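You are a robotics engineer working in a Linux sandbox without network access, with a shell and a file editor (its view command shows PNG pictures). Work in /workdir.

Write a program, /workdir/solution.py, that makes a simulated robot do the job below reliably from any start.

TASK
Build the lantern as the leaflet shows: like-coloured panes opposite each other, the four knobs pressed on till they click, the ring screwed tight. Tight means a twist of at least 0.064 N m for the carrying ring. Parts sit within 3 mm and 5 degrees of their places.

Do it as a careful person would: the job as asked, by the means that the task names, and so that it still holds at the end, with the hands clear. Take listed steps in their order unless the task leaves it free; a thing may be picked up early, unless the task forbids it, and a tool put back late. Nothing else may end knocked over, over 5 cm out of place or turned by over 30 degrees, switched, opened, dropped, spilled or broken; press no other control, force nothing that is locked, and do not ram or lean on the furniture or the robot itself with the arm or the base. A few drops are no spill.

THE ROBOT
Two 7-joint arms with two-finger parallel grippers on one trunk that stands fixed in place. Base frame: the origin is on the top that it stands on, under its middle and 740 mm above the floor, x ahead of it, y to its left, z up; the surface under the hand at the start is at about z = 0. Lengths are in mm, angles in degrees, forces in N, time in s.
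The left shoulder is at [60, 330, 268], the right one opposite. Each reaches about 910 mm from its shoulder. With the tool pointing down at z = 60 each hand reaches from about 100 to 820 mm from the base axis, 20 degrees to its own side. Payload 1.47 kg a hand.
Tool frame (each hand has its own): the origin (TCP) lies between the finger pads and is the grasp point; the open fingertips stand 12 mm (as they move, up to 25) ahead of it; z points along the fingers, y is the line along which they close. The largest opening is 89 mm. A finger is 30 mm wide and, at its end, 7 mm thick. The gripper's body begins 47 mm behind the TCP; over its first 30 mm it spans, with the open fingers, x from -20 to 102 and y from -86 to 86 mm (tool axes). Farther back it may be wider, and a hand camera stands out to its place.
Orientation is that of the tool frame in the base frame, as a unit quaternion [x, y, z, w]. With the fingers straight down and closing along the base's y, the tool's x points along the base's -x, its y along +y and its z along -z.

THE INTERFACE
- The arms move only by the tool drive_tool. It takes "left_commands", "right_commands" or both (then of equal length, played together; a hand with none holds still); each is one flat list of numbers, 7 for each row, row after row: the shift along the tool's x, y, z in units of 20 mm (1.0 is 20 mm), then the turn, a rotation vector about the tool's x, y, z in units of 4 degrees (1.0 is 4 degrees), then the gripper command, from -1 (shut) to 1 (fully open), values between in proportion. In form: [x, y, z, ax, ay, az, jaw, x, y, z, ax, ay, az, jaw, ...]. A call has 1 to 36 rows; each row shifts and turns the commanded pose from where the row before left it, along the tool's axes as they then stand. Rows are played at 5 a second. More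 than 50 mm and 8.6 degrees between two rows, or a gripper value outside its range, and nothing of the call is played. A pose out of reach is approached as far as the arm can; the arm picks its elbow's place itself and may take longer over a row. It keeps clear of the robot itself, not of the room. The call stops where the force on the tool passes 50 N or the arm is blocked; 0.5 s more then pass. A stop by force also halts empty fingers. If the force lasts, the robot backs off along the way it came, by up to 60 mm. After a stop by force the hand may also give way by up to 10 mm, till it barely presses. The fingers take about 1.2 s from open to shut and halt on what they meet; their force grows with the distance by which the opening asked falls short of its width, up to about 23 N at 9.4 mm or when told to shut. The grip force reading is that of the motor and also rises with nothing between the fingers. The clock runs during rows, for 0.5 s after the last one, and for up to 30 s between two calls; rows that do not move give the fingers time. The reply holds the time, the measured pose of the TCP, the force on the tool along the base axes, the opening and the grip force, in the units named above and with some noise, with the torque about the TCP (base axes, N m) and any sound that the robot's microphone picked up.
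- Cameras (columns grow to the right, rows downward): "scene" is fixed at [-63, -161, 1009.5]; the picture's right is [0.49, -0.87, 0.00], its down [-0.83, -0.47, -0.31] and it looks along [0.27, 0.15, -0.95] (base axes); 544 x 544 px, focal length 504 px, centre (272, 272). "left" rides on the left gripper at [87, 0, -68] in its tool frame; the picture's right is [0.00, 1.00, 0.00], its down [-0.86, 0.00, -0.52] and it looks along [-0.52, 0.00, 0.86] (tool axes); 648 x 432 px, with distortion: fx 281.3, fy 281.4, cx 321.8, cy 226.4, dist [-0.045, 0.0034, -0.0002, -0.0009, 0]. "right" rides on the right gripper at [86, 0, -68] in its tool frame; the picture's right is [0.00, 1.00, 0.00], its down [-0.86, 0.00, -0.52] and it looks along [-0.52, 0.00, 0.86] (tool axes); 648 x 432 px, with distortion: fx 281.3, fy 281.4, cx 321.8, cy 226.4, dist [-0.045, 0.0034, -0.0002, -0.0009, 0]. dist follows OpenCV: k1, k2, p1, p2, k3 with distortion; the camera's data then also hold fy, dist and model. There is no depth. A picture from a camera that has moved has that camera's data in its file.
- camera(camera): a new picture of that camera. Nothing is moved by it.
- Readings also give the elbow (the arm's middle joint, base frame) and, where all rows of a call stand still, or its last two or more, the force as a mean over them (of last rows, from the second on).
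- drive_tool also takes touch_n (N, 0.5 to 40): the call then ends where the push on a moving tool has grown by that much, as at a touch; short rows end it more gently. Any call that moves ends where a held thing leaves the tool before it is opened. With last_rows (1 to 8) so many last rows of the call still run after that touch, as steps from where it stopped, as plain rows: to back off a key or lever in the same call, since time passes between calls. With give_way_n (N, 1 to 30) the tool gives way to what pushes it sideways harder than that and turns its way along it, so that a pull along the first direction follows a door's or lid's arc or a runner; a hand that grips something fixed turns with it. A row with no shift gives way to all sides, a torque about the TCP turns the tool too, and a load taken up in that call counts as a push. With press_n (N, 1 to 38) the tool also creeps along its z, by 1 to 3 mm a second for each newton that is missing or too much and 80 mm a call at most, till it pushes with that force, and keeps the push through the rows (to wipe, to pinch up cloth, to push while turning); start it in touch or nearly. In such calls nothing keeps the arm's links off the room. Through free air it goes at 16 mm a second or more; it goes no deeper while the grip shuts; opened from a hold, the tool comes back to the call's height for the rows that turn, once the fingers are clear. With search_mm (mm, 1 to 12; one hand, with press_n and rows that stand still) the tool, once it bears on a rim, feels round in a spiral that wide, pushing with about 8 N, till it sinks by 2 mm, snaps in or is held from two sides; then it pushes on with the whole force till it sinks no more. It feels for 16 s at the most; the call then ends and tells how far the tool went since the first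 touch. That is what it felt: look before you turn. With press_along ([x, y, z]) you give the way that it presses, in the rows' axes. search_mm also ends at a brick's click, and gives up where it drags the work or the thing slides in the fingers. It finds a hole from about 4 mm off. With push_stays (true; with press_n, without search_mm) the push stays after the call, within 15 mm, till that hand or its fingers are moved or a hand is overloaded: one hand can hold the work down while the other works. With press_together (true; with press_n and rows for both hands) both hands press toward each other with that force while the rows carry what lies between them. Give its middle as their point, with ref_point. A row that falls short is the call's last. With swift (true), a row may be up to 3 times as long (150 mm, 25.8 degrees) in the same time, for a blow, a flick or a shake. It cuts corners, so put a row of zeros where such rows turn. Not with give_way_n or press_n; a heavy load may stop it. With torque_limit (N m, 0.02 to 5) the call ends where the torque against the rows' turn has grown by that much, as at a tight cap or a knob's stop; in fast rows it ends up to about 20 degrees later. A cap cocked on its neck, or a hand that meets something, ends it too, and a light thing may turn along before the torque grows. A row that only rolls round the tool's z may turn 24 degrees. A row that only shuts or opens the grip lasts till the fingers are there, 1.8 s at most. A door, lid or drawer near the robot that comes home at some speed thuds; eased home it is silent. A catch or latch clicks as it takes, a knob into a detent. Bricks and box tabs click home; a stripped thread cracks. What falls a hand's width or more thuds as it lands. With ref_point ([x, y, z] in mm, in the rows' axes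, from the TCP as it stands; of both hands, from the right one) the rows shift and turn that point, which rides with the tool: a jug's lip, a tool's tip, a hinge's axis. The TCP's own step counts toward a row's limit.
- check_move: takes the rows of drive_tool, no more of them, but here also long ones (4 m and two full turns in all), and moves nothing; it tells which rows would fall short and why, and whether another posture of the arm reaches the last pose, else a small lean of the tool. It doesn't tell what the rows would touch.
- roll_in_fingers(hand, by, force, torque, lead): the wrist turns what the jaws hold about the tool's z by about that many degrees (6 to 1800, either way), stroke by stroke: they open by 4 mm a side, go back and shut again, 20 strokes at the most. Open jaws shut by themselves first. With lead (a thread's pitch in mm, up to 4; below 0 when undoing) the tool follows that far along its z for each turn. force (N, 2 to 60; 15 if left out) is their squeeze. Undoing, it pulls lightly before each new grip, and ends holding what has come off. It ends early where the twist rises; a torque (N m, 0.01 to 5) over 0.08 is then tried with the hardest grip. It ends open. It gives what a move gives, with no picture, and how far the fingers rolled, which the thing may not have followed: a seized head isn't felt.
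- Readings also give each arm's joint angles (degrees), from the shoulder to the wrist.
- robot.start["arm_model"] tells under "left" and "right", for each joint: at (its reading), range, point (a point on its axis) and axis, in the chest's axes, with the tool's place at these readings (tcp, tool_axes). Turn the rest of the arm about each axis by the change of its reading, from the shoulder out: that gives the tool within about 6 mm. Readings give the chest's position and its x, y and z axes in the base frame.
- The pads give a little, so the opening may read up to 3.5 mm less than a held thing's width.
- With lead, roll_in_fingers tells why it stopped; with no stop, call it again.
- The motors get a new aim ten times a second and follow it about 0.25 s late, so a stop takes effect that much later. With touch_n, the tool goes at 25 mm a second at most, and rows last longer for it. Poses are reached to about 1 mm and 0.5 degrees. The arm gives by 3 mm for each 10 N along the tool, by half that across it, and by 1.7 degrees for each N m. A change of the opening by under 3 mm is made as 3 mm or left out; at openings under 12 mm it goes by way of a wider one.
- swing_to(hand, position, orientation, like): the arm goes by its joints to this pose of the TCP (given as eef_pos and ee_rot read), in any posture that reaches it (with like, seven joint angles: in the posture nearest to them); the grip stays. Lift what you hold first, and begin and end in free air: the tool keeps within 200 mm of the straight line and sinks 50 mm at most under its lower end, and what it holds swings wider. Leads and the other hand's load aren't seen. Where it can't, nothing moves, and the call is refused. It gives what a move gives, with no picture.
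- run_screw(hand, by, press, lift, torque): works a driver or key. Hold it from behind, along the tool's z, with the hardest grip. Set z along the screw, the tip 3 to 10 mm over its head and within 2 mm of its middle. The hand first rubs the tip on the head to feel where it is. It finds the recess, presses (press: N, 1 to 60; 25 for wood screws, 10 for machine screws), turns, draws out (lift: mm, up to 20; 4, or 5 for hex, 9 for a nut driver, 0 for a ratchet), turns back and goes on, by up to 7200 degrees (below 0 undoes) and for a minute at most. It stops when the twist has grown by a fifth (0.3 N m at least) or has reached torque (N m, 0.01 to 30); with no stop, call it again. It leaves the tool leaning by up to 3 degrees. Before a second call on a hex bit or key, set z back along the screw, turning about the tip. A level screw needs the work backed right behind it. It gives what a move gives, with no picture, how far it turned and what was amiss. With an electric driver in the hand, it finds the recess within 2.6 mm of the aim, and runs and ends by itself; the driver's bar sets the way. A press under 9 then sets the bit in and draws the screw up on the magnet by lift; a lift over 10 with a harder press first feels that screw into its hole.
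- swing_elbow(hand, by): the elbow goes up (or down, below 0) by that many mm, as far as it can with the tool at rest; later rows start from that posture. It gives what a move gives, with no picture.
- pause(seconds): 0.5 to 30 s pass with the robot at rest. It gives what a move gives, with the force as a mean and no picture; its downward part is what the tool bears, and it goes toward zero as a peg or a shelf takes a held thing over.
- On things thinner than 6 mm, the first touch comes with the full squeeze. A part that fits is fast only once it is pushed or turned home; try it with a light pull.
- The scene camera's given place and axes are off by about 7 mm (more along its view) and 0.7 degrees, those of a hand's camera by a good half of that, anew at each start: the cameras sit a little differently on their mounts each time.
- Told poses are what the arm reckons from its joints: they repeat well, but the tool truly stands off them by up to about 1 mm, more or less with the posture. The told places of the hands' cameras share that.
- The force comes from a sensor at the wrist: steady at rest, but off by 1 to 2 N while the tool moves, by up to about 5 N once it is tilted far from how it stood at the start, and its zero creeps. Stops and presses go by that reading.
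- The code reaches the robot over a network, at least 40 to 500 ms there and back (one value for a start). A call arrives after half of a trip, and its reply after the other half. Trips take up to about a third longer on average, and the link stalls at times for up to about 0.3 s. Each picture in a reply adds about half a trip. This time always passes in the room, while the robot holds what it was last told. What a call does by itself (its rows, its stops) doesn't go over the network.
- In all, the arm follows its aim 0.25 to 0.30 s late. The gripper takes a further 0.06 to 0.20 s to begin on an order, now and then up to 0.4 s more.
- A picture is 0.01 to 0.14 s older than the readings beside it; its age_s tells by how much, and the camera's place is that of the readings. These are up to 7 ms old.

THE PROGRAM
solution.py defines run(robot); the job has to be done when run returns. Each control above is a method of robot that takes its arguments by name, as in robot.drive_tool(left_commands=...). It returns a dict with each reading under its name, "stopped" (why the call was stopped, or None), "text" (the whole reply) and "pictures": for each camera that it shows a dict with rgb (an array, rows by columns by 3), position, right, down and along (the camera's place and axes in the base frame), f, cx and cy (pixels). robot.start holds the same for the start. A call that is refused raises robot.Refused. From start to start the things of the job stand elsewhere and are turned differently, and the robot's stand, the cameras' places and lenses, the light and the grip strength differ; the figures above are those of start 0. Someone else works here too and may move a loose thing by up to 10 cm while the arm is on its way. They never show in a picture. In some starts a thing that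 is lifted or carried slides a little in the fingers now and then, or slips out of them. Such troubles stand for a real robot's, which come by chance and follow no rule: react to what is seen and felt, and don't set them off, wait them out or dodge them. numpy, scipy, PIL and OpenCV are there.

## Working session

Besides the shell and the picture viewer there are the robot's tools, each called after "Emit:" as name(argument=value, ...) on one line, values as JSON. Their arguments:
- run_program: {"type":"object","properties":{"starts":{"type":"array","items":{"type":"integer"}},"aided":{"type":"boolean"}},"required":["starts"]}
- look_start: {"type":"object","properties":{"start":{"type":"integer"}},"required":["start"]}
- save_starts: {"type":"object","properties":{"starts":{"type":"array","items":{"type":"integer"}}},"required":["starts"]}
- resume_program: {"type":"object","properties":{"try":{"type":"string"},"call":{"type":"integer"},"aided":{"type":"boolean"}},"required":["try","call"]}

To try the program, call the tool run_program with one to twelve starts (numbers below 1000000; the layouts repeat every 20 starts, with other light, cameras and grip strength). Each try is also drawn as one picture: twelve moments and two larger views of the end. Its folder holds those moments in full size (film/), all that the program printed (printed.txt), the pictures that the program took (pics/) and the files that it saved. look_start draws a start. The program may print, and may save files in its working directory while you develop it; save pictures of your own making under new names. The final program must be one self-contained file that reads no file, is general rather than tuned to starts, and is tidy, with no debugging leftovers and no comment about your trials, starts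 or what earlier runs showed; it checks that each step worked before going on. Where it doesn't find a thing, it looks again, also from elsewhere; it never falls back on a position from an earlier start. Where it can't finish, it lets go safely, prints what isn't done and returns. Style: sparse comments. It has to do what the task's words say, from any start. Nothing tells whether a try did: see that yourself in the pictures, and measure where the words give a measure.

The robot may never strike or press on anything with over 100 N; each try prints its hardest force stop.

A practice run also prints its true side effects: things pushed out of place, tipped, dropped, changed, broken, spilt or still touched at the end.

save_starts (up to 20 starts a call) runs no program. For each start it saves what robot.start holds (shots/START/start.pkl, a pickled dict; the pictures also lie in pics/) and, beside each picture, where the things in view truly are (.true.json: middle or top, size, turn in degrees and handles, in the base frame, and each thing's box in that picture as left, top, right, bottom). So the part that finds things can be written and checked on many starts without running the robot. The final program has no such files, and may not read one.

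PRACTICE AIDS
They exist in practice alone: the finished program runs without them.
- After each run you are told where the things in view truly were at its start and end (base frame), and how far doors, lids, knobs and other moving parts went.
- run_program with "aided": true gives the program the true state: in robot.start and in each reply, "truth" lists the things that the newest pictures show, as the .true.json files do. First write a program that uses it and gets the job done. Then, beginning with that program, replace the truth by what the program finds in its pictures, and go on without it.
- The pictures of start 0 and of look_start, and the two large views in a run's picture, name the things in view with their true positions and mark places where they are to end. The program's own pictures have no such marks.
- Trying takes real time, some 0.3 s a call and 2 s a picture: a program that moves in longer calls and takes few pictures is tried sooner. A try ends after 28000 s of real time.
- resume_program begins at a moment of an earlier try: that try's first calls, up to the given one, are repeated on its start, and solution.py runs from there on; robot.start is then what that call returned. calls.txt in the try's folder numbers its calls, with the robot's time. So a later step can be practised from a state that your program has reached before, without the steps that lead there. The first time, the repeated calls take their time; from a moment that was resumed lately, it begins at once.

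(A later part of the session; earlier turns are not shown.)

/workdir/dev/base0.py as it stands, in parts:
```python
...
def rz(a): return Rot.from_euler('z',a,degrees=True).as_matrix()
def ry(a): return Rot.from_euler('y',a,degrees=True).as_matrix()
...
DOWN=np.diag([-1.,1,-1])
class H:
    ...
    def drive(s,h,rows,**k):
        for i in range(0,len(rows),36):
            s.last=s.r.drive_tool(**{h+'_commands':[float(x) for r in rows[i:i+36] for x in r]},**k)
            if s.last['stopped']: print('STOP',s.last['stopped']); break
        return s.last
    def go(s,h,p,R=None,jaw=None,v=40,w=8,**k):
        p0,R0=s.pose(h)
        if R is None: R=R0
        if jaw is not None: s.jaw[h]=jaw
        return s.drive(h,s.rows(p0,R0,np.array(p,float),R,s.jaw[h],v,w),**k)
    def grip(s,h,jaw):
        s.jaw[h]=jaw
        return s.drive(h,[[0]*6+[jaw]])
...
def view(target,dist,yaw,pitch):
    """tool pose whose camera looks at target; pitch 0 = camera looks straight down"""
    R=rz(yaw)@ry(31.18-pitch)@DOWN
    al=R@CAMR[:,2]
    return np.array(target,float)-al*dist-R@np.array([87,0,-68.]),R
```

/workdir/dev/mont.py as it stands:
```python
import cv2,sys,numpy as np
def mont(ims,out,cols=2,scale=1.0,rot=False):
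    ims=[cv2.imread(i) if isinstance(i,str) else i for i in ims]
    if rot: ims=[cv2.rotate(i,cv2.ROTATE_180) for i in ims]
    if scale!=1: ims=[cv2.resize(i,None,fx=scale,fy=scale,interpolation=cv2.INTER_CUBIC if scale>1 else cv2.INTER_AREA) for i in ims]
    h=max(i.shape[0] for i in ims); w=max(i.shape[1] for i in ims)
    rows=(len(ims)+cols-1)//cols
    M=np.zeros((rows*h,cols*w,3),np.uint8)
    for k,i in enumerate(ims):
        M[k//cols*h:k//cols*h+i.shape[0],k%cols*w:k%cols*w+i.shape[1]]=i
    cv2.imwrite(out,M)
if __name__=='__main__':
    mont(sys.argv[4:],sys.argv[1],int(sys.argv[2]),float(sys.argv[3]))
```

Emit:
run_program(starts=[0])

```text
start 0: the program ran to its end; ended at 100 s after 75 calls; force stops 1, the hardest at 55 N; side effects: ln post3 is still touched; picture: runs/004_start0/film.png
truly, at the start (base frame, mm): lantern plinth middle [205.0, 35.0, 34.0], turned -179.0 degrees; copper oil burner middle [431.0, 267.0, 19.0], turned -70.0 degrees; grooved post middle [351.0, 416.0, 78.0], turned -90.0 degrees; red jali pane middle [321.0, -67.0, 63.0], turned 0.0 degrees; grooved post middle [351.0, 366.0, 78.0], turned -90.0 degrees; green jali pane middle [321.0, -167.0, 63.0], turned 0.0 degrees; grooved post middle [351.0, 316.0, 78.0], turned -90.0 degrees; red jali pane middle [321.0, -117.0, 63.0], turned 0.0 degrees; grooved post middle [351.0, 266.0, 78.0], turned -90.0 degrees; green jali pane middle [321.0, -217.0, 63.0], turned 0.0 degrees; domed lantern roof middle [231.0, 346.0, 53.0], turned -90.0 degrees; acorn knob middle [411.0, -235.0, 10.0], turned -8.0 degrees; acorn knob middle [143.0, -276.0, 8.0], turned -167.0 degrees; acorn knob middle [238.0, -132.0, 20.0], turned -138.0 degrees; acorn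 knob middle [345.0, -284.0, 8.0], turned 120.0 degrees; carrying ring middle [327.0, 167.0, 18.0], turned -89.0 degrees
truly, at the end (base frame, mm): lantern plinth middle [205.0, 35.0, 34.0], turned -179.0 degrees; copper oil burner middle [431.0, 267.0, 19.0], turned -70.0 degrees; grooved post middle [351.0, 416.0, 78.0], turned -90.0 degrees; red jali pane middle [321.0, -67.0, 63.0], turned 0.0 degrees; grooved post middle [351.0, 366.0, 78.0], turned -90.0 degrees; green jali pane middle [321.0, -169.0, 63.0], turned 0.0 degrees; grooved post middle [351.0, 316.0, 78.0], turned -90.0 degrees; red jali pane middle [322.0, -116.0, 62.0], turned 0.0 degrees; grooved post middle [349.0, 99.0, 283.0], turned 120.0 degrees; green jali pane middle [321.0, -217.0, 63.0], turned 0.0 degrees; domed lantern roof middle [231.0, 346.0, 53.0], turned -90.0 degrees; acorn knob middle [411.0, -235.0, 10.0], turned -13.0 degrees; acorn knob middle [143.0, -276.0, 8.0], turned -167.0 degrees; acorn knob middle [238.0, -132.0, 20.0], turned -138.0 degrees; acorn knob middle [345.0, -284.0, 8.0], turned 120.0 degrees; carrying ring middle [327.0, 167.0, 18.0], turned -89.0 degrees
he tool changed by as much as was asked; the commanded pose now lies on the row's line, as far along as the tool got
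touch -1.0 [339.8, 50.2, 36.8] [0.0, 1.0, -0.001, 0.0] F [-0.5, -0.8, 0.8] op 0.0 18.3 [61.9, 19.0, -8.1, 128.0, 4.8, 33.3, -129.8] stopped in row 10 (right hand): the force on the tool changed by as much as was asked; the commanded pose now lies on the row's line, as far along as the tool got 41.7
STOP stopped in row 4 (right hand): the force on the tool passed its limit at 55 N (the readings are from after the stop); the commanded pose is now the measured one
v0 [254.3, -103.3, 106.2] [0.708, 0.705, 0.039, 0.013] F [-1.1, 0.0, 5.8] op 85.6 0.0 [48.5, -25.4, 2.1, 164.7, -1.7, 36.5, -37.9] stopped in row 4 (right hand): the force on the tool passed its limit at 55 N (the readings are from after the stop); the commanded pose is now the measured one 49.4
v1 [227.9, -142.9, 180.8] [-0.38, 0.925, 0.0, 0.001] F [0.2, 0.0, 0.4] op 88.8 0.1 [77.3, -48.6, -27.0, 160.2, -21.8, 66.7, -157.0] None 54.8
v2 [240.0, -145.2, 55.4] [0.707, -0.707, 0.014, -0.01] F [-1.2, 1.0, 24.4] op 88.8 0.1 [114.6, -78.6, -79.7, 164.7, -79.0, 82.3, -170.3] None 59.5
v3 [244.7, -144.3, 175.8] [0.822, -0.569, 0.001, 0.003] F [0.3, 0.0, 0.1] op 88.8 0.0 [145.7, -115.7, -49.5, 150.2, -66.6, 132.2, -175.2] None 62.8
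v4 [354.3, -142.1, 133.2] [-0.002, 0.983, 0.0, -0.185] F [0.3, -0.4, 0.7] op 88.8 0.0 [130.7, -93.9, -73.1, 126.2, -61.0, 109.4, -96.1] None 68.4
v5 [450.2, -234.6, 97.8] [-0.002, 0.963, -0.001, -0.269] F [0.3, 0.0, 0.3] op 88.8 0.0 [129.7, -95.4, -77.8, 104.1, -63.9, 120.1, -116.5] None 72.5
post [350.8, 266.0, 124.2] [-0.706, 0.708, -0.001, -0.001] F [0.3, -0.2, 0.0] op 13.9 22.4 [27.4, -26.1, -15.9, 159.5, -9.5, 46.0, -70.5] None 81.5
lift [350.9, 266.1, 171.0] [-0.706, 0.708, -0.001, -0.001] F [0.5, -0.3, -1.6] op 13.9 23.5 [27.2, -31.8, -14.4, 155.0, -9.0, 56.3, -70.3] None 83.4
show [350.2, 100.7, 329.6] [0.499, 0.866, 0.002, 0.0] F [0.1, -0.3, -1.4] op 13.9 23.1 [105.4, -37.7, -48.5, 119.6, -27.4, 87.9, -175.1] None 89.4
look [323.5, 53.3, 264.5] [-0.454, 0.789, 0.205, 0.359] F [-0.3, -0.4, 0.1] op 88.8 0.0 [137.4, -92.7, -64.5, 150.4, -106.1, 72.5, -129.0] None 93.2
look [311.0, 31.9, 313.3] [-0.454, 0.79, 0.207, 0.357] F [-0.2, -0.7, 0.3] op 88.8 0.1 [133.6, -87.1, -54.6, 149.6, -93.5, 71.4, -130.0] None 97.0
look [276.4, -27.6, 395.4] [-0.454, 0.789, 0.208, 0.357] F [-0.2, -0.4, 0.4] op 88.8 0.1 [129.9, -87.2, -34.7, 147.5, -74.4, 79.9, -134.0] None 99.6
```

```bash
cd /workdir; cat runs/004_start0/printed.txt | cut -c1-260
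```

```text
STOP stopped in row 19 (right hand): the force on the tool changed by as much as was asked; the commanded pose now lies on the row's line, as far along as the tool got
touch 1.0 [340.2, 49.6, 24.9] [0.0, 1.0, 0.001, 0.001] F [-0.1, -0.1, 0.2] op 88.8 0.0 [64.2, 20.8, -10.4, 128.3, 7.0, 31.3, -131.5] stopped in row 19 (right hand): the force on the tool changed by as much as was asked; the commanded pose now lies on the row's
time: 10.7
left_eef_pos: [299.2, 300.3, 319.5]
left_ee_rot: [-0.001, 1.0, 0.001, 0.0]
left_wrist_force: [0.3, -0.1, -0.1]
left_ft_torque: [0.01, 0.05, 0.0]
left_opening: 88.8
left_finger_force: 0.1
left_joint angles: [49.0, -54.7, -24.7, 139.0, -20.0, 92.9, -146.8]
left_elbow: [-61.9, 504.0, 476.1]
right_eef_pos: [340.2, 49.6, 24.9]
right_ee_rot: [0.0, 1.0, 0.001, 0.001]
right_wrist_force: [-0.1, -0.1, 0.2]
right_ft_torque: [0.02, -0.02, -0.02]
right_opening: 88.8
right_finger_force: 0.0
right_joint angles: [64.2, 20.8, -10.4, 128.3, 7.0, 31.3, -131.5]
right_elbow: [134.9, -196.9, 524.1]
right joints allow a turn about the tool's z of: [340.0, -90.0]
chest position: [-0.1, -0.1, 268.1]
chest axes: [[1.0, 0.0, 0.0], [0.0, 1.0, 0.0], [0.0, 0.0, 1.0]]
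stopped in row 19 (right hand): the force on the tool changed by as much as was asked; the commanded pose now lies on the row's line, as far along as the tool got
STOP stopped in row 13 (right hand): the force on the tool changed by as much as was asked; the commanded pose now lies on the row's line, as far along as the tool got
touch 0.5 [339.8, 50.4, 32.1] [0.0, 1.0, 0.001, 0.001] F [0.1, -0.1, 0.5] op 66.8 0.3 [63.8, 19.8, -10.0, 128.1, 6.2, 32.4, -130.8] stopped in row 13 (right hand): the force on the tool changed by as much as was asked; the commanded pose now lies on the row's 
STOP stopped in row 11 (right hand): the force on the tool changed by as much as was asked; the commanded pose now lies on the row's line, as far along as the tool got
touch 0.0 [340.0, 50.2, 36.4] [0.0, 1.0, 0.0, 0.0] F [-0.1, -0.4, 0.9] op 43.9 0.0 [63.4, 19.2, -9.6, 128.1, 5.7, 33.2, -130.5] stopped in row 11 (right hand): the force on the tool changed by as much as was asked; the commanded pose now lies on the row's line
STOP stopped in row 10 (right hand): the force on the tool changed by as much as was asked; the commanded pose now lies on the row's line, as far along as the tool got
touch -0.3 [340.2, 50.1, 37.4] [0.0, 1.0, 0.0, 0.0] F [-0.3, -0.1, 0.0] op 30.8 0.1 [63.0, 19.0, -9.2, 128.0, 5.4, 33.3, -130.3] stopped in row 10 (right hand): the force on the tool changed by as much as was asked; the commanded pose now lies on the row's lin
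STOP stopped in row 9 (right hand): the force on the tool changed by as much as was asked; the commanded pose now lies on the row's line, as far along as the tool got
touch -0.6 [339.8, 49.4, 37.8] [0.0, 1.0, 0.0, 0.0] F [-0.2, -0.4, 0.2] op 18.0 0.0 [62.6, 18.8, -8.9, 128.2, 5.2, 33.3, -130.1] stopped in row 9 (right hand): the force on the tool changed by as much as was asked; the commanded pose now lies on the row's line
STOP stopped in row 9 (right hand): the force on the tool changed by as much as was asked; the commanded pose now lies on the row's line, as far along as the tool got
touch -0.8 [340.0, 50.3, 37.7] [0.0, 1.0, 0.0, 0.0] F [-0.7, -0.2, 1.0] op 7.9 0.1 [62.3, 19.0, -8.5, 128.0, 5.0, 33.4, -129.9] stopped in row 9 (right hand): the force on the tool changed by as much as was asked; the commanded pose now lies on the row's line,
STOP stopped in row 10 (right hand): the force on the tool changed by as much as was asked; the commanded pose now lies on the row's line, as far along as the tool got
touch -1.0 [339.8, 50.2, 36.8] [0.0, 1.0, -0.001, 0.0] F [-0.5, -0.8, 0.8] op 0.0 18.3 [61.9, 19.0, -8.1, 128.0, 4.8, 33.3, -129.8] stopped in row 10 (right hand): the force on the tool changed by as much as was asked; the commanded pose now lies on the row's 
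STOP stopped in row 4 (right hand): the force on the tool passed its limit at 55 N (the readings are from after the stop); the commanded pose is now the measured one
v0 [254.3, -103.3, 106.2] [0.708, 0.705, 0.039, 0.013] F [-1.1, 0.0, 5.8] op 85.6 0.0 [48.5, -25.4, 2.1, 164.7, -1.7, 36.5, -37.9] stopped in row 4 (right hand): the force on the tool passed its limit at 55 N (the readings are from after the stop); the command
v1 [227.9, -142.9, 180.8] [-0.38, 0.925, 0.0, 0.001] F [0.2, 0.0, 0.4] op 88.8 0.1 [77.3, -48.6, -27.0, 160.2, -21.8, 66.7, -157.0] None 54.8
v2 [240.0, -145.2, 55.4] [0.707, -0.707, 0.014, -0.01] F [-1.2, 1.0, 24.4] op 88.8 0.1 [114.6, -78.6, -79.7, 164.7, -79.0, 82.3, -170.3] None 59.5
v3 [244.7, -144.3, 175.8] [0.822, -0.569, 0.001, 0.003] F [0.3, 0.0, 0.1] op 88.8 0.0 [145.7, -115.7, -49.5, 150.2, -66.6, 132.2, -175.2] None 62.8
v4 [354.3, -142.1, 133.2] [-0.002, 0.983, 0.0, -0.185] F [0.3, -0.4, 0.7] op 88.8 0.0 [130.7, -93.9, -73.1, 126.2, -61.0, 109.4, -96.1] None 68.4
v5 [450.2, -234.6, 97.8] [-0.002, 0.963, -0.001, -0.269] F [0.3, 0.0, 0.3] op 88.8 0.0 [129.7, -95.4, -77.8, 104.1, -63.9, 120.1, -116.5] None 72.5
post [350.8, 266.0, 124.2] [-0.706, 0.708, -0.001, -0.001] F [0.3, -0.2, 0.0] op 13.9 22.4 [27.4, -26.1, -15.9, 159.5, -9.5, 46.0, -70.5] None 81.5
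lift [350.9, 266.1, 171.0] [-0.706, 0.708, -0.001, -0.001] F [0.5, -0.3, -1.6] op 13.9 23.5 [27.2, -31.8, -14.4, 155.0, -9.0, 56.3, -70.3] None 83.4
show [350.2, 100.7, 329.6] [0.499, 0.866, 0.002, 0.0] F [0.1, -0.3, -1.4] op 13.9 23.1 [105.4, -37.7, -48.5, 119.6, -27.4, 87.9, -175.1] None 89.4
look [323.5, 53.3, 264.5] [-0.454, 0.789, 0.205, 0.359] F [-0.3, -0.4, 0.1] op 88.8 0.0 [137.4, -92.7, -64.5, 150.4, -106.1, 72.5, -129.0] None 93.2
look [311.0, 31.9, 313.3] [-0.454, 0.79, 0.207, 0.357] F [-0.2, -0.7, 0.3] op 88.8 0.1 [133.6, -87.1, -54.6, 149.6, -93.5, 71.4, -130.0] None 97.0
look [276.4, -27.6, 395.4] [-0.454, 0.789, 0.208, 0.357] F [-0.2, -0.4, 0.4] op 88.8 0.1 [129.9, -87.2, -34.7, 147.5, -74.4, 79.9, -134.0] None 99.6
```

```bash
cd /workdir/runs/004_start0; ls -l --time-style=full-iso pics/*.png *.pkl film.png | awk '{print $7,$9}' | sort | cut -c1-8,19- | tr '\n' ' '; python3 - <<'E'
import sys,pickle; sys.path.insert(0,'/workdir/dev')
from mont import *
def L(n):
    r=pickle.load(open(n+'.pkl','rb')); return list(r['pictures'].values())[0]['rgb'][:,:,::-1].copy()
mont([L(n) for n in ['post0','post1','post2','post_in','k2','k4']],'/workdir/pics/m.png',2,1.3)
E
```

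```text
00:00:00 film.png 00:00:00 pics/000_left.png 00:00:00 pics/000_right.png 00:00:00 pics/000_scene.png 00:00:00 pics/006_right.png 00:00:00 pics/011_right.png 00:00:00 pics/016_right.png 00:00:00 pics/021_right.png 00:00:00 pics/026_right.png 00:00:00 pics/031_right.png 00:00:00 pics/036_right.png 00:00:00 pics/044_right.png 00:00:00 pics/048_right.png 00:00:00 pics/052_right.png 00:00:00 pics/056_right.png 00:00:00 pics/061_right.png 00:00:00 pics/066_right.png 00:00:00 pics/072_left.png 00:00:00 pics/074_left.png 00:00:00 pics/079_left.png 00:00:00 pics/083_right.png 00:00:00 pics/087_right.png 00:00:00 pics/091_right.png 00:00:00 pics/092_scene.png 09:13:57 fing10.pkl 09:14:06 fing5.pkl 09:14:15 fing0.pkl 09:14:26 fing-3.pkl 09:14:36 fing-6.pkl 09:14:43 fing-8.pkl 09:14:53 fing-10.pkl 09:15:08 k0.pkl 09:15:16 k1.pkl 09:15:22 k2.pkl 09:15:29 k3.pkl 09:15:38 k4.pkl 09:15:45 k5.pkl 09:15:55 post_pre.pkl 09:16:00 post_in.pkl 09:16:15 post_held.pkl 09:16:23 post0.pkl 09:16:31 post1.pkl 09:16:37 post2.pkl 09:16:38 sc.pkl 
```

View /workdir/pics/m.png

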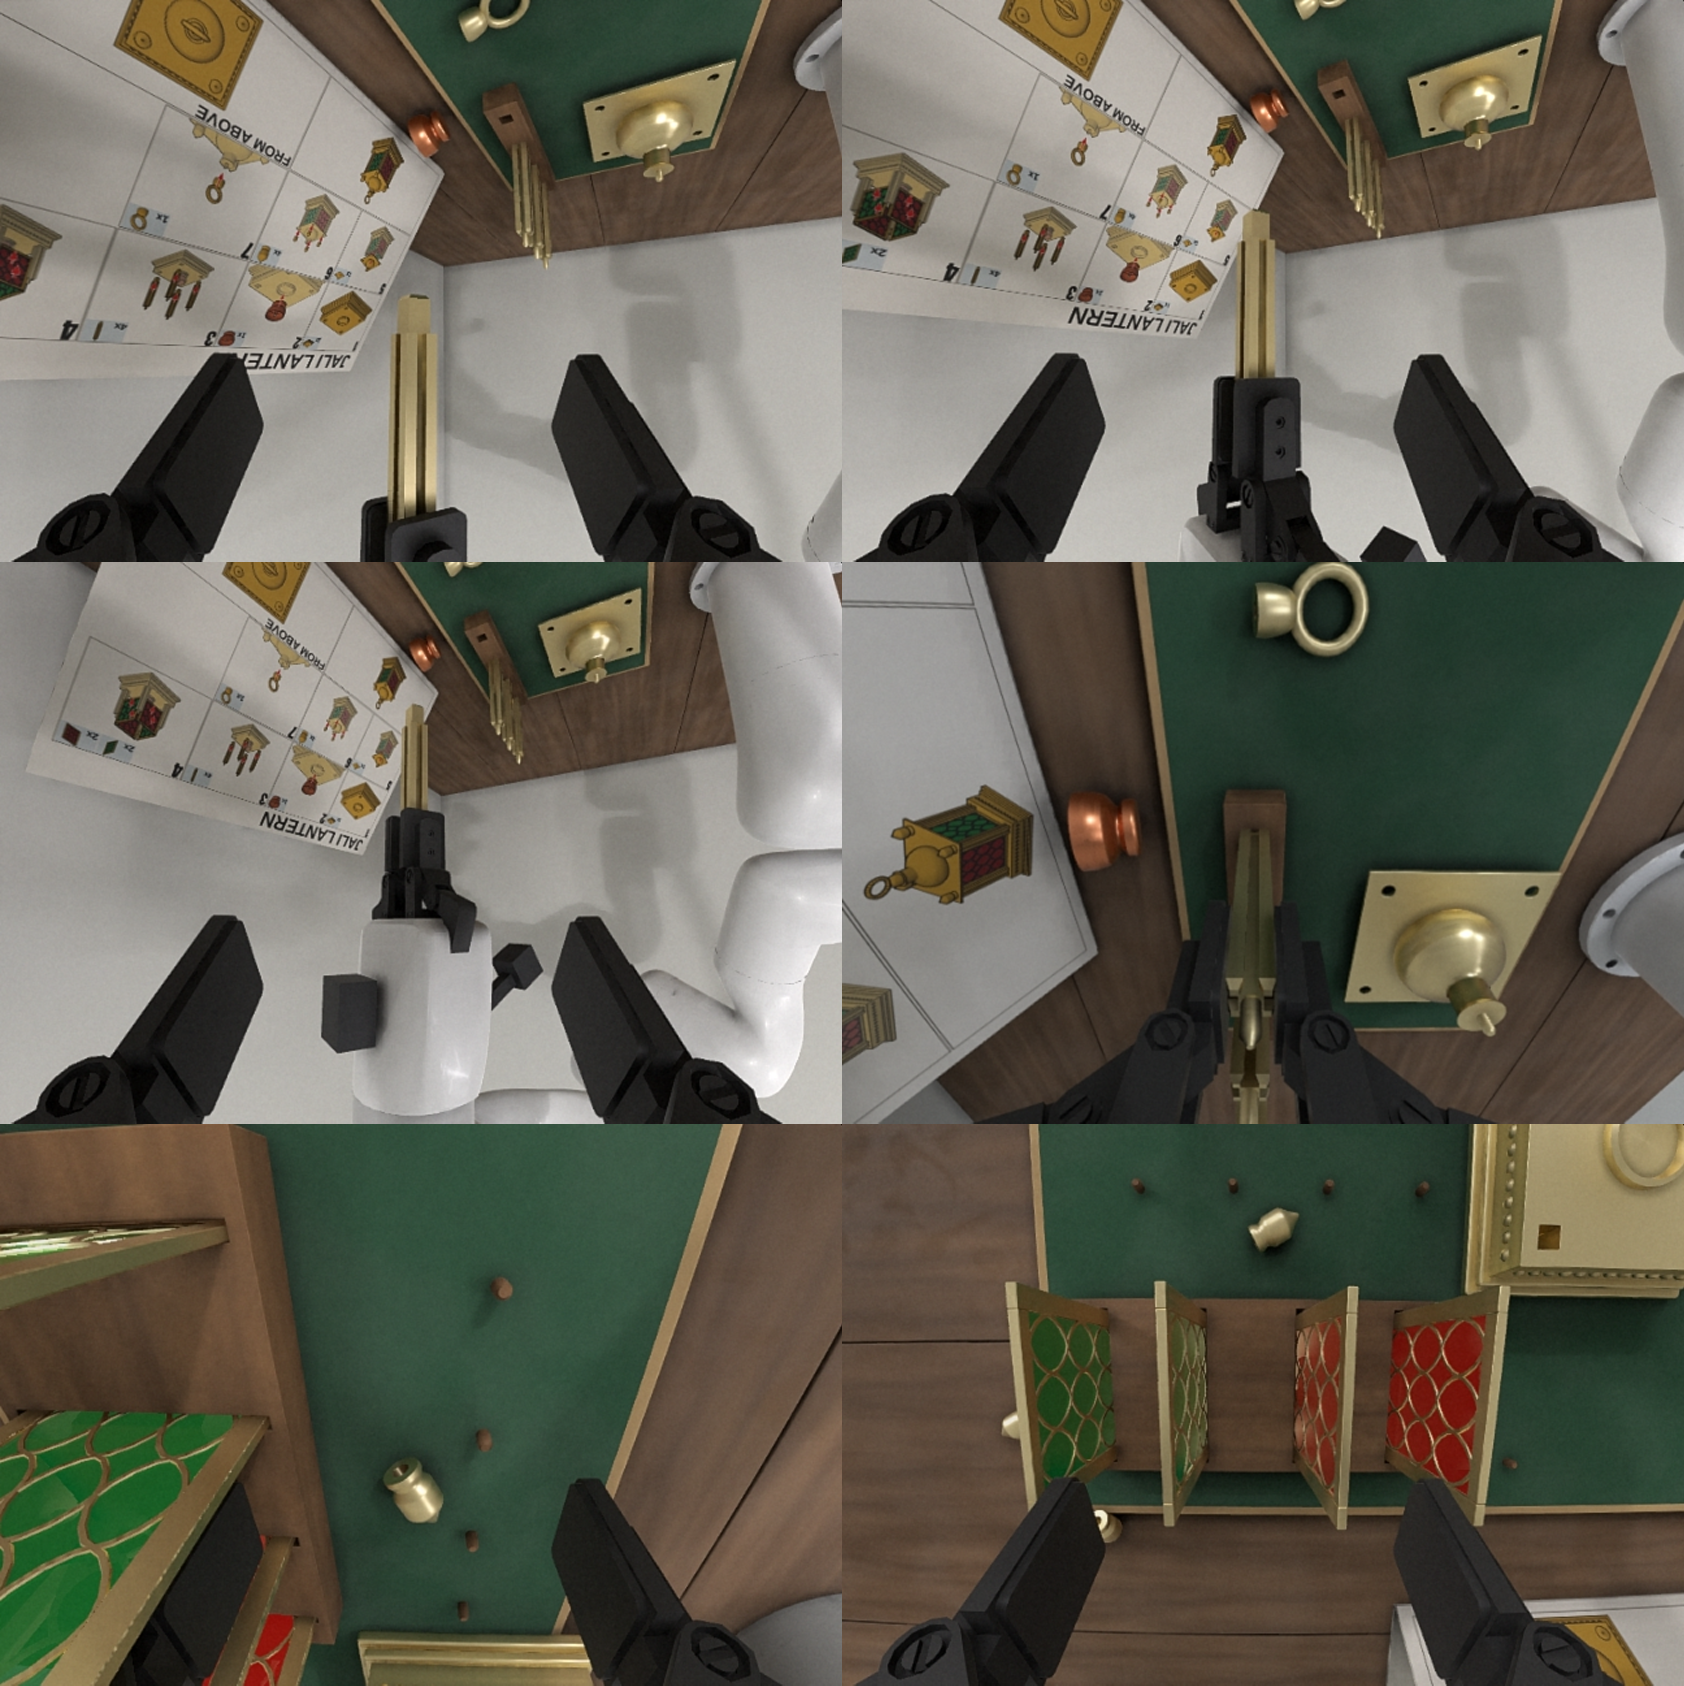

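```bash
cd /workdir; cat > dev/ba.py <<'E'
import numpy as np,cv2,json,glob,sys,pickle
from scipy.spatial.transform import Rotation as Rot
from scipy.optimize import least_squares
from scipy.sparse import lil_matrix
def load(f):
    j=json.load(open(f[:-4]+'.json')); j['im']=cv2.imread(f); j['name']=f
    j['R']=np.array([j['right'],j['down'],j['along']]).T; u,_,v=np.linalg.svd(j['R']); j['R']=u@v
    j['p']=np.array(j['position']); j['K']=np.array([[j['f'],0,j['cx']],[0,j.get('fy',j['f']),j['cy']],[0,0,1]]); j['D']=np.array(j.get('dist',[0]*5),float)
    return j
def pose(j,c): return j['p']+j['R']@c[:3], j['R']@Rot.from_rotvec(c[3:6]).as_matrix()
def norm(j,uv): return cv2.undistortPointsIter(np.array(uv,float).reshape(-1,1,2),j['K'],j['D'],None,None,(3,30,1e-9)).reshape(-1,2)
def ray(j,uv,c):
    p,R=pose(j,c); n=norm(j,uv); d=np.c_[n,np.ones(len(n))]@R.T; return p,d/np.linalg.norm(d,axis=1)[:,None]
def proj(j,X,c):
    p,R=pose(j,c); Y=(np.array(X,float).reshape(-1,3)-p)@R
    return cv2.projectPoints(Y,np.zeros(3),np.zeros(3),j['K'],j['D'])[0].reshape(-1,2)
def onplane(j,uv,c,z):
    p,d=ray(j,uv,c); return p+d*((z-p[2])/d[:,2])[:,None]
def tri(obs,c):
    A=np.zeros((3,3));b=np.zeros(3)
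    for j,uv in obs:
        p,d=ray(j,uv,c if not isinstance(c,dict) else c[j['name'].split('_')[-1][:-4]]);d=d[0];M=np.eye(3)-np.outer(d,d);A+=M;b+=M@p
    return np.linalg.solve(A,b)
def calib(files,verbose=True):
    J=[load(f) for f in files]; s=cv2.SIFT_create(contrastThreshold=.01)
    F=[s.detectAndCompute(cv2.cvtColor(j['im'],6),None) for j in J]; M=[]
    z=np.zeros(6)
    for a in range(len(J)):
        for b in range(a):
            if np.linalg.norm(J[a]['p']-J[b]['p'])<30: continue
            m=[x for x,y in cv2.BFMatcher().knnMatch(F[a][1],F[b][1],k=2) if x.distance<.7*y.distance]
            if not m: continue
            ua=np.array([F[a][0][x.queryIdx].pt for x in m])-.25+OFF;ub=np.array([F[b][0][x.trainIdx].pt for x in m])-.25+OFF
            k=np.linalg.norm(ua-ub,axis=1)>4
            if k.sum()>3: M.append((a,b,ua[k],ub[k]))
    def res(c):
        out=[]
        for a,b,ua,ub in M:
            pa,da=ray(J[a],ua,c);pb,db=ray(J[b],ub,c);t=pb-pa
            na=np.cross(t,da);nb=np.cross(t,db)
            e=(na*db).sum(1)
            out.append(281*e/np.sqrt((na**2).sum(1)+(nb**2).sum(1)))
        return np.concatenate(out)
    c=z
    for sc in(3,1,.5): 
        r=least_squares(lambda c:np.r_[res(c),c[:3]/20],c,loss='cauchy',f_scale=sc,x_scale=[1,1,1,.005,.005,.005]);c=r.x
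    e=res(c)
    if verbose: print(len(e),(abs(e)<1).sum(),np.median(abs(res(z))),np.median(abs(e)),c[:3].round(2),np.degrees(c[3:]).round(2))
    return c
OFF=0
E
python3 - <<'E'
import sys; sys.path.insert(0,'/workdir/dev')
import ba
from ba import *
for off in (0,.5):
    ba.OFF=off
    cl=calib(sorted(glob.glob('runs/003_start0/pics/0*_left.png')+glob.glob('runs/004_start0/pics/07*_left.png')))
    cr=calib(sorted(glob.glob('runs/004_start0/pics/0[04-9]*_right.png')))
    if off==0: pickle.dump({'left':cl,'right':cr},open('dev/c0.pkl','wb'))
E
```

```text
4054 1720 6.3715219185409415 6.079246539139162 [ 2.76 -0.79 -1.01] [-0.05 -0.07 -0.75]
2191 888 15.233311339623917 14.948163018023687 [3.44 4.68 7.58] [ 0.11  0.07 -0.23]
4054 1724 6.340447937345942 6.04182880440537 [ 2.6  -0.74 -1.18] [ 0.03 -0.14 -0.74]
2191 891 15.183603178637618 15.065810252793053 [3.26 4.5  7.58] [ 0.18  0.01 -0.27]
```

```bash
cd /workdir; cat > dev/zoom.py <<'E'
import cv2,numpy as np
def zoom(f,x0,y0,x1,y1,s=6,step=10,gamma=1):
    im=cv2.imread(f) if isinstance(f,str) else f
    c=im[y0:y1,x0:x1]
    if gamma!=1: c=(255*(c/255.)**gamma).astype(np.uint8)
    c=cv2.resize(c,None,fx=s,fy=s,interpolation=cv2.INTER_CUBIC)
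    for x in range((x0+step-1)//step*step,x1,step):
        X=int((x-x0+.5)*s); cv2.line(c,(X,0),(X,8),(0,255,255),1); cv2.putText(c,str(x),(X-12,20),0,.38,(0,255,255),1)
    for y in range((y0+step-1)//step*step,y1,step):
        Y=int((y-y0+.5)*s); cv2.line(c,(0,Y),(8,Y),(0,255,255),1); cv2.putText(c,str(y),(10,Y+4),0,.38,(0,255,255),1)
    return c
E
python3 - <<'E'
import sys; sys.path.insert(0,'/workdir/dev')
from zoom import *; from mont import mont
P='runs/004_start0/pics/'
mont([zoom(P+'083_right.png',280,215,360,295,7),zoom(P+'052_right.png',280,245,360,325,7),zoom(P+'061_right.png',290,40,370,120,7),
zoom(P+'074_left.png',160,165,240,245,7),zoom(P+'074_left.png',305,0,410,80,5),zoom(P+'074_left.png',430,260,535,372,5)],'pics/m.png',3)
E
```

```text
(no output)
```

View /workdir/pics/m.png

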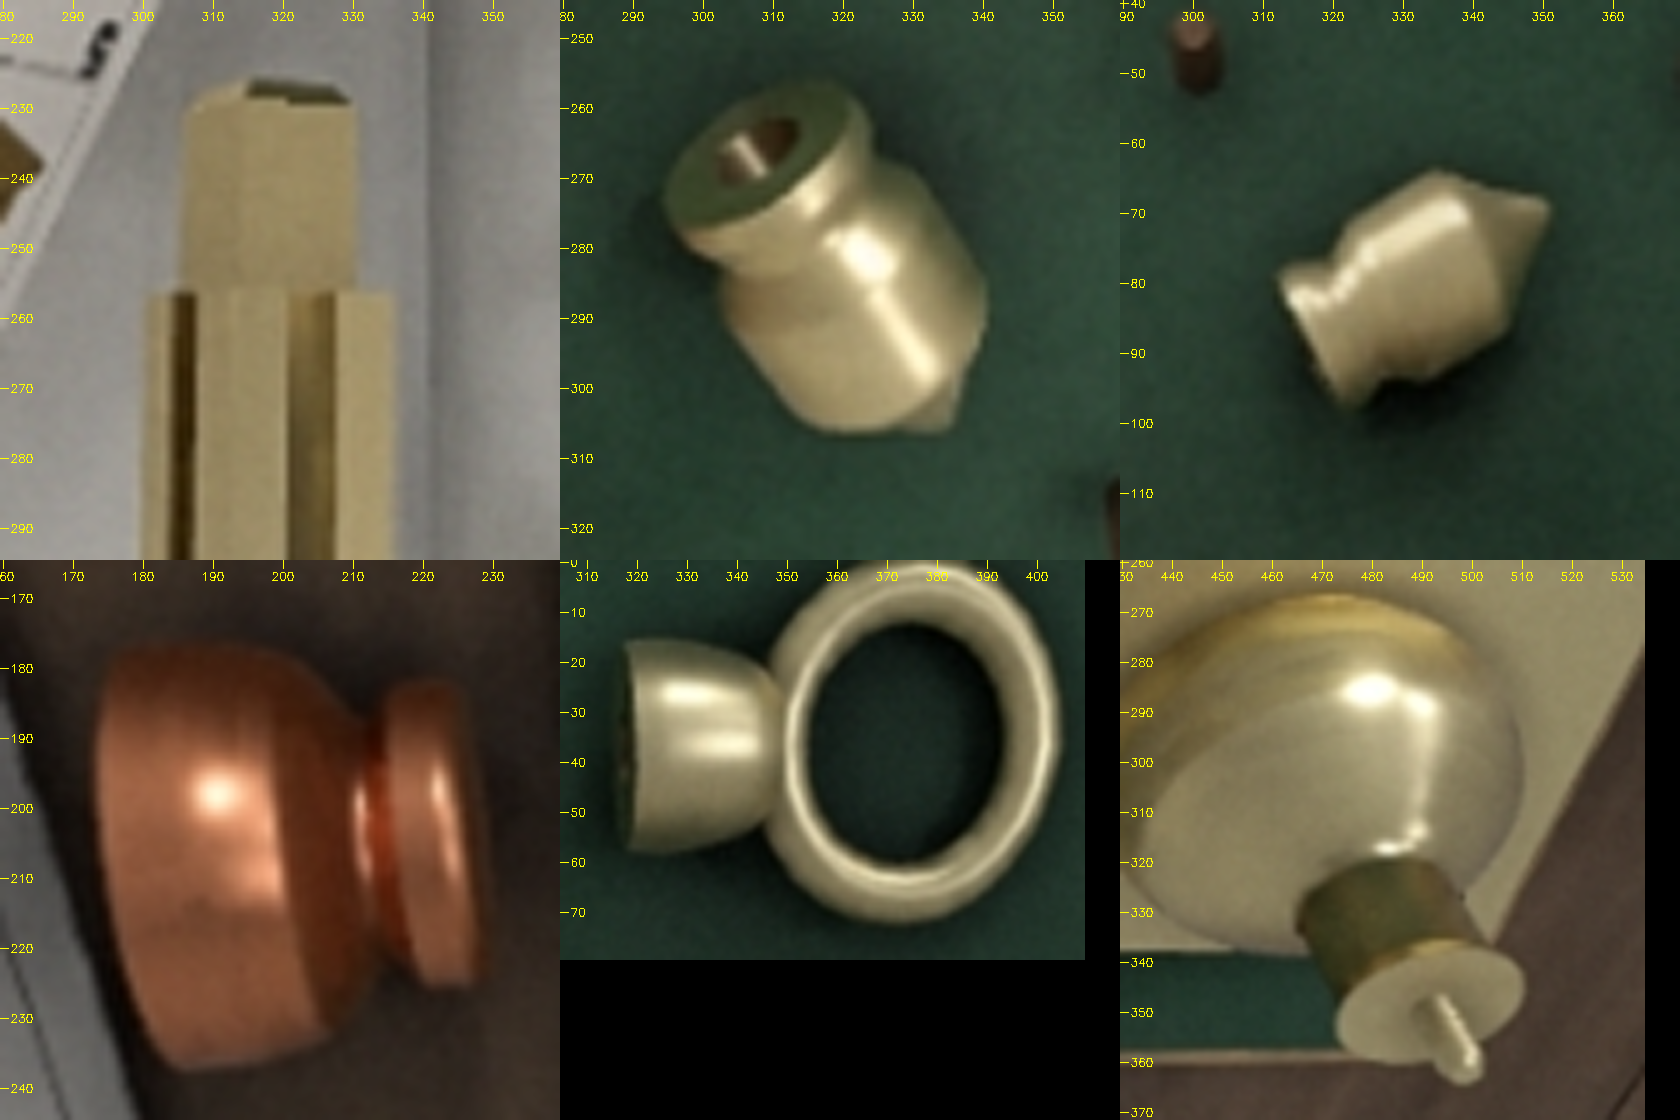

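```bash
cd /workdir; cat > dev/kin0.py <<'E'
def rodrigues(axis, angle):
    k = np.array([[0, -axis[2], axis[1]], [axis[2], 0, -axis[0]], [-axis[1], axis[0], 0]])
    a = angle[:, None, None]
    return np.eye(3) + np.sin(a) * k + (1 - np.cos(a)) * (k @ k)
class Arm:
    def __init__(s,m,chest):
        s.at=np.array(m['at']); s.lim=np.array(m['range']); s.pt=np.array(m['point'])+chest
        s.ax=np.array(m['axis']); s.ax/=np.linalg.norm(s.ax,axis=1)[:,None]
        s.tcp=np.array(m['tcp'])+chest; s.R=Rot.from_matrix(np.array(m['tool_axes']).T).as_matrix()
    def fk(s,q):
        q=np.atleast_2d(q); n=len(q)
        R=np.tile(np.eye(3),(n,1,1)); t=np.zeros((n,3)); P=[];A=[]
        for i in range(7):
            r=rodrigues(s.ax[i],np.radians(q[:,i]-s.at[i]))
            P.append(R@s.pt[i]+t); A.append(R@s.ax[i])
            R=R@r; t=P[-1]-R@s.pt[i]
        return R@s.tcp+t,R@s.R,np.stack(P,1),np.stack(A,1)
    def strain(s,q):
        lo=np.maximum(0,s.lim[:,0]+25-q); hi=np.maximum(0,q-s.lim[:,1]+25)
        w=np.array([0,.3,1,0,.1,0,0])
        return (w*q**2+8*lo**2+8*hi**2).sum(-1)/1e3, w*q-8*lo+8*hi
    def ik(s,p,R,q,it=50):
        q=np.array(np.atleast_2d(q),float)
        for k in range(it):
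            pp,RR,P,A=s.fk(q)
            e=np.c_[p-pp,200*Rot.from_matrix(R@RR.transpose(0,2,1)).as_rotvec()]
            J=np.concatenate([np.cross(A,pp[:,None]-P),200*A],2).transpose(0,2,1)
            Ji=J.transpose(0,2,1)@np.linalg.inv(J@J.transpose(0,2,1)+50*np.eye(6))
            dq=np.degrees((Ji@e[...,None])[...,0])
            if k<it-6:
                g=-.25*s.strain(q)[1][...,None]
                dq+=np.clip((g-Ji@(J@g))[...,0],-60,60)
            dq*=np.minimum(1,20/np.abs(dq).max(1,keepdims=True).clip(1e-9))
            q=np.clip(q+dq,s.lim[:,0]+2,s.lim[:,1]-2)
        return q,np.linalg.norm(e,axis=1)<1
    def postures(s,p,R):
        d=p-s.pt[0]; j1=np.degrees(np.arctan2(d[1],d[0]))*s.ax[0,2]
        seeds=[[j1,0,0,120,a,b,c] for a,b in((0,50),(0,-30),(90,60),(-90,60),(150,60),(-150,60)) for c in(-120,0,120)]
        q,ok=s.ik(p,R,seeds); q=q[ok]; out=[]
        for i in np.argsort(s.strain(q)[0]):
            if all(np.abs(q[i]-o).max()>25 for o in out): out.append(q[i])
        return out
E
python3 - <<'E'
exec(open('dev/base0.py').read());exec(open('dev/kin0.py').read())
np.set_printoptions(suppress=True,linewidth=150)
s=pickle.load(open('shots/0/start.pkl','rb'))
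a=Arm(s['arm_model']['right'],np.array(s['chest position']))
L=np.array([300,50,170.])
t=time.time()
for beta in (90,75):
  for az in range(-200,-20,20):   # direction from the part to the gripper
    R=rz(az)@ry(beta)@DOWN
    for q in a.postures(L,R)[:3]:
        P=a.fk(q)[2][0]
        print(beta,az,q.round(),a.strain(q)[0].round(1),'wrist',P[4].round(),'elbow',P[3].round())
print(R,time.time()-t)
E
```

```text
90 -200 [ 93.  30.  -3. 120. -71.  99. 151.] 0.8 wrist [ 56. 100. 237.] elbow [  52. -138.  495.]
90 -200 [110.  64. -29.  93. 125. -81. -35.] 4.6 wrist [ 83. 175. 108.] elbow [-13. -55. 355.]
90 -200 [-21. -86. 104. 126.  -5.  54. 107.] 12.9 wrist [ 43.  66. 192.] elbow [-195. -177.  278.]
90 -180 [ 93.  20.  -2. 138. -89.  90. 157.] 1.3 wrist [ 53.  21. 240.] elbow [  55. -182.  526.]
90 -180 [112.  53. -21. 120. 101. -75. -12.] 2.5 wrist [53. 66. 96.] elbow [-19. -79. 407.]
90 -180 [  8. 104.  73. 144. 154. 154.  86.] 12.1 wrist [ 53. -26. 164.] elbow [ 330. -241.  182.]
90 -160 [115.  48. -24. 142.  76. -75.  11.] 2.0 wrist [ 73. -48.  95.] elbow [-26. -95. 429.]
90 -160 [  82.   10.    5.  153. -113.   84.  164.] 2.9 wrist [ 75. -54. 243.] elbow [  70. -229.  548.]
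90 -160 [-13. 100.  66. 159. 154. 128.  89.] 10.2 wrist [  94. -106.  169.] elbow [ 349. -346.  198.]
90 -140 [125.  58. -44. 158.  45. -78.  43.] 3.7 wrist [ 144. -148.  114.] elbow [-66. -89. 389.]
90 -140 [  71.    2.    4.  164. -144.   79.  172.] 6.4 wrist [ 118. -117.  245.] elbow [  77. -269.  559.]
90 -140 [-28. -88. 121. 164.  36. -54.  78.] 17.5 wrist [ 159. -166.  154.] elbow [-179. -153.  249.]
90 -100 [ -7.  54.  38. 155. -52. -77. -34.] 2.9 wrist [ 215. -186.  107.] elbow [ 323. -331.  408.]
90 -100 [  43.    4.   -6.  162.  136.   80. -170.] 5.3 wrist [ 244. -191.  245.] elbow [ 115. -286.  557.]
90 -100 [ 136.  -92. -120.  164.  -37.  -42.  -80.] 17.5 wrist [ 183. -180.  157.] elbow [ 300. -502.  233.]
90 -80 [  2.  48.  22. 138. -82. -75.  -6.] 2.0 wrist [ 336. -194.   94.] elbow [ 310. -302.  427.]
90 -80 [  31.   12.   -4.  150.  107.   85. -162.] 2.4 wrist [ 320. -197.  242.] elbow [ 158. -276.  544.]
90 -80 [ 123.  101.  -68.  156. -154.  135.  -89.] 10.6 wrist [ 268. -206.  168.] elbow [-52. -64. 194.]
90 -60 [  22.   22.    3.  134.   84.   92. -156.] 1.1 wrist [ 396. -179.  239.] elbow [ 206. -270.  520.]
90 -60 [   4.   55.   22.  114. -107.  -76.   17.] 2.8 wrist [ 443. -152.   97.] elbow [ 325. -291.  398.]
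90 -60 [ 131.  -72. -104.  140.   33.   38. -128.] 12.5 wrist [ 371. -194.  217.] elbow [ 285. -509.  344.]
90 -40 [  24.   33.    2.  116.   68.  102. -150.] 0.8 wrist [ 465. -137.  236.] elbow [ 245. -248.  486.]
90 -40 [   6.   67.   32.   87. -130.  -83.   40.] 5.4 wrist [520. -71. 112.] elbow [ 343. -271.  340.]
90 -40 [ 138.  -91. -102.  122.   -2.   59. -101.] 12.9 wrist [ 441. -166.  184.] elbow [ 313. -486.  251.]
75 -200 [ 89.  20.  -1. 123. -67.  88. 146.] 0.6 wrist [ 77.  86. 294.] elbow [  64. -179.  525.]
75 -200 [102.  51. -18.  97. 124. -78. -37.] 3.2 wrist [ 77. 179. 175.] elbow [ 20. -73. 412.]
75 -200 [-21. -73. 100. 129.  -3.  50. 101.] 11.6 wrist [ 54.  60. 248.] elbow [-184. -179.  346.]
75 -180 [ 87.   9.  -1. 140. -85.  76. 148.] 0.7 wrist [ 78.  10. 296.] elbow [  65. -233.  549.]
75 -180 [ 99.  39.  -7. 123. 100. -73. -20.] 1.6 wrist [ 43.  76. 165.] elbow [  31. -108.  464.]
75 -180 [-14. -57.  95. 145. -41.  29. 125.] 10.2 wrist [ 73. -12. 276.] elbow [-167. -220.  426.]
75 -160 [ 95.  30.  -4. 145.  73. -72.  -4.] 0.8 wrist [ 56. -33. 161.] elbow [  46. -138.  495.]
75 -160 [  81.   -2.   -0.  153. -109.   63.  152.] 1.2 wrist [105. -59. 299.] elbow [  67. -288.  563.]
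75 -160 [-17. -78. 107. 136. 151.  -9. -55.] 15.5 wrist [ 44.  23. 192.] elbow [-202. -196.  314.]
75 -140 [ 89.  26. -11. 161.  37. -77.   8.] 1.1 wrist [ 109. -124.  161.] elbow [  73. -156.  509.]
75 -140 [  79.  -10.  -11.  161. -143.   51.  161.] 3.3 wrist [ 148. -110.  303.] elbow [  70. -330.  566.]
75 -140 [  -8.  -41.   83.  155. -152.   28. -156.] 10.1 wrist [111. -68. 301.] elbow [-119. -251.  492.]
75 -120 [ 52.  25.   3. 164.  -5. -84.  -2.] 2.4 wrist [ 169. -172.  160.] elbow [ 163. -192.  511.]
75 -100 [ 23.  26.  10. 158. -46. -75.  -7.] 0.8 wrist [ 247. -202.  161.] elbow [ 219. -252.  507.]
75 -100 [  38.   -8.    6.  160.  135.   54. -159.] 2.6 wrist [ 234. -162.  302.] elbow [  64. -320.  566.]
75 -100 [ 136.  -93.  -93.  166.   20.  -45. -109.] 12.2 wrist [ 189. -166.  258.] elbow [ 306. -497.  249.]
75 -80 [ 20.  32.   4. 141. -79. -71.   7.] 1.0 wrist [ 355. -202.  161.] elbow [ 246. -260.  490.]
75 -80 [  33.    0.   -0.  151.  103.   66. -151.] 1.1 wrist [ 302. -174.  298.] elbow [ 106. -300.  561.]
75 -80 [ 126.  -74.  -90.  157.   39.   -2. -122.] 9.8 wrist [ 276. -186.  272.] elbow [ 267. -529.  347.]
75 -60 [  27.   11.    1.  137.   80.   78. -147.] 0.7 wrist [ 375. -163.  296.] elbow [ 157. -279.  545.]
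75 -60 [  15.   41.    9.  117. -105.  -74.   23.] 1.8 wrist [ 454. -157.  166.] elbow [ 282. -260.  454.]
75 -60 [ 131.  -58.  -97.  142.   33.   34. -120.] 10.6 wrist [ 357. -181.  270.] elbow [ 265. -486.  417.]
75 -40 [  27.   23.    1.  119.   63.   91. -145.] 0.6 wrist [ 442. -126.  294.] elbow [ 204. -256.  517.]
75 -40 [  13.   55.   21.   91. -129.  -80.   40.] 3.8 wrist [526. -75. 178.] elbow [ 316. -252.  397.]
75 -40 [139. -80. -98. 125.  -7.  56. -95.] 11.6 wrist [ 433. -160.  240.] elbow [ 312. -482.  310.]
[[-0.19826689  0.64278761 -0.73994211]
 [ 0.16636568  0.76604444  0.62088515]
 [ 0.96592583  0.         -0.25881905]] 0.5142698287963867
```

```bash
cd /workdir; cat > dev/e3.py <<'E'
np.set_printoptions(suppress=True,linewidth=150)
def run(robot):
    h=H(robot); s=robot.start
    A={k:Arm(s['arm_model'][k],np.array(s['chest position'])) for k in('left','right')}
    def swing(hand,p,R):
        q0=np.array(h.last[hand+'_joint angles']); t0=h.last['time']
        for q in A[hand].postures(np.array(p,float),R)[:2]:
            try:
                h.last=robot.swing_to(hand=hand,position=[float(x) for x in p],orientation=[float(x) for x in Rot.from_matrix(R).as_quat()],like=[float(x) for x in q])
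            except robot.Refused as e:
                print('refused',q.round(),e); continue
            q1=np.array(h.last[hand+'_joint angles']); pp,RR=h.pose(hand)
            print(hand,'dq',np.abs(q1-q0).max().round(),'dt',round(h.last['time']-t0,1),q.round(),(q1-q).round(),(pp-p).round(1),np.degrees(Rot.from_matrix(RR@R.T).magnitude()).round(1),'fk',(A[hand].fk(q1)[0][0]-pp).round(1),h.last['stopped'],h.last[hand+'_wrist_force'])
            return True
    def snap(hand,name):
        r=robot.camera(camera=hand); r['state']={k:v for k,v in h.last.items() if k not in('pictures','text')}
        pickle.dump(r,open(name+'.pkl','wb'))
    P=[t for t in s['truth'] if 'plinth' in t['name']][0]['centre']; P=np.array([P[0],P[1],50.])
    swing('right',[330,-420,330],DOWN)
    for hand,sg in(('left',1),('right',-1)):
        for i,(yaw,pi,d) in enumerate([(0,5,240),(90,30,220),(180,30,220),(180,0,240),(90,-15,240),(240,25,220)]):
            p,R=view(P,d,sg*yaw,pi)
            if swing(hand,p,R): snap(hand,'%s%d'%(hand,i))
            if i==0: print(h.last['text'][-200:])
        R=rz(sg*90)@DOWN
        swing(hand,P+[0,0,120]+R@[25,0,0],R)
        h.go(hand,P+[0,0,40]+R@[25,0,0],R)
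        for j,jaw in enumerate([1,0,-.7]):
            if j: h.grip(hand,jaw); h.drive(hand,[[0]*6+[jaw]]*2)
            snap(hand,'%sf%d'%(hand,j))
        h.go(hand,P+[0,0,160],R,jaw=1)
        R=rz(sg*70)@ry(80)@DOWN
        swing(hand,P+[0,0,200],R); snap(hand,'%sh'%hand)
        swing(hand,[330,sg*420,330],DOWN)
E
cat dev/base0.py dev/kin0.py dev/e3.py > solution.py
```

```text
(no output)
```

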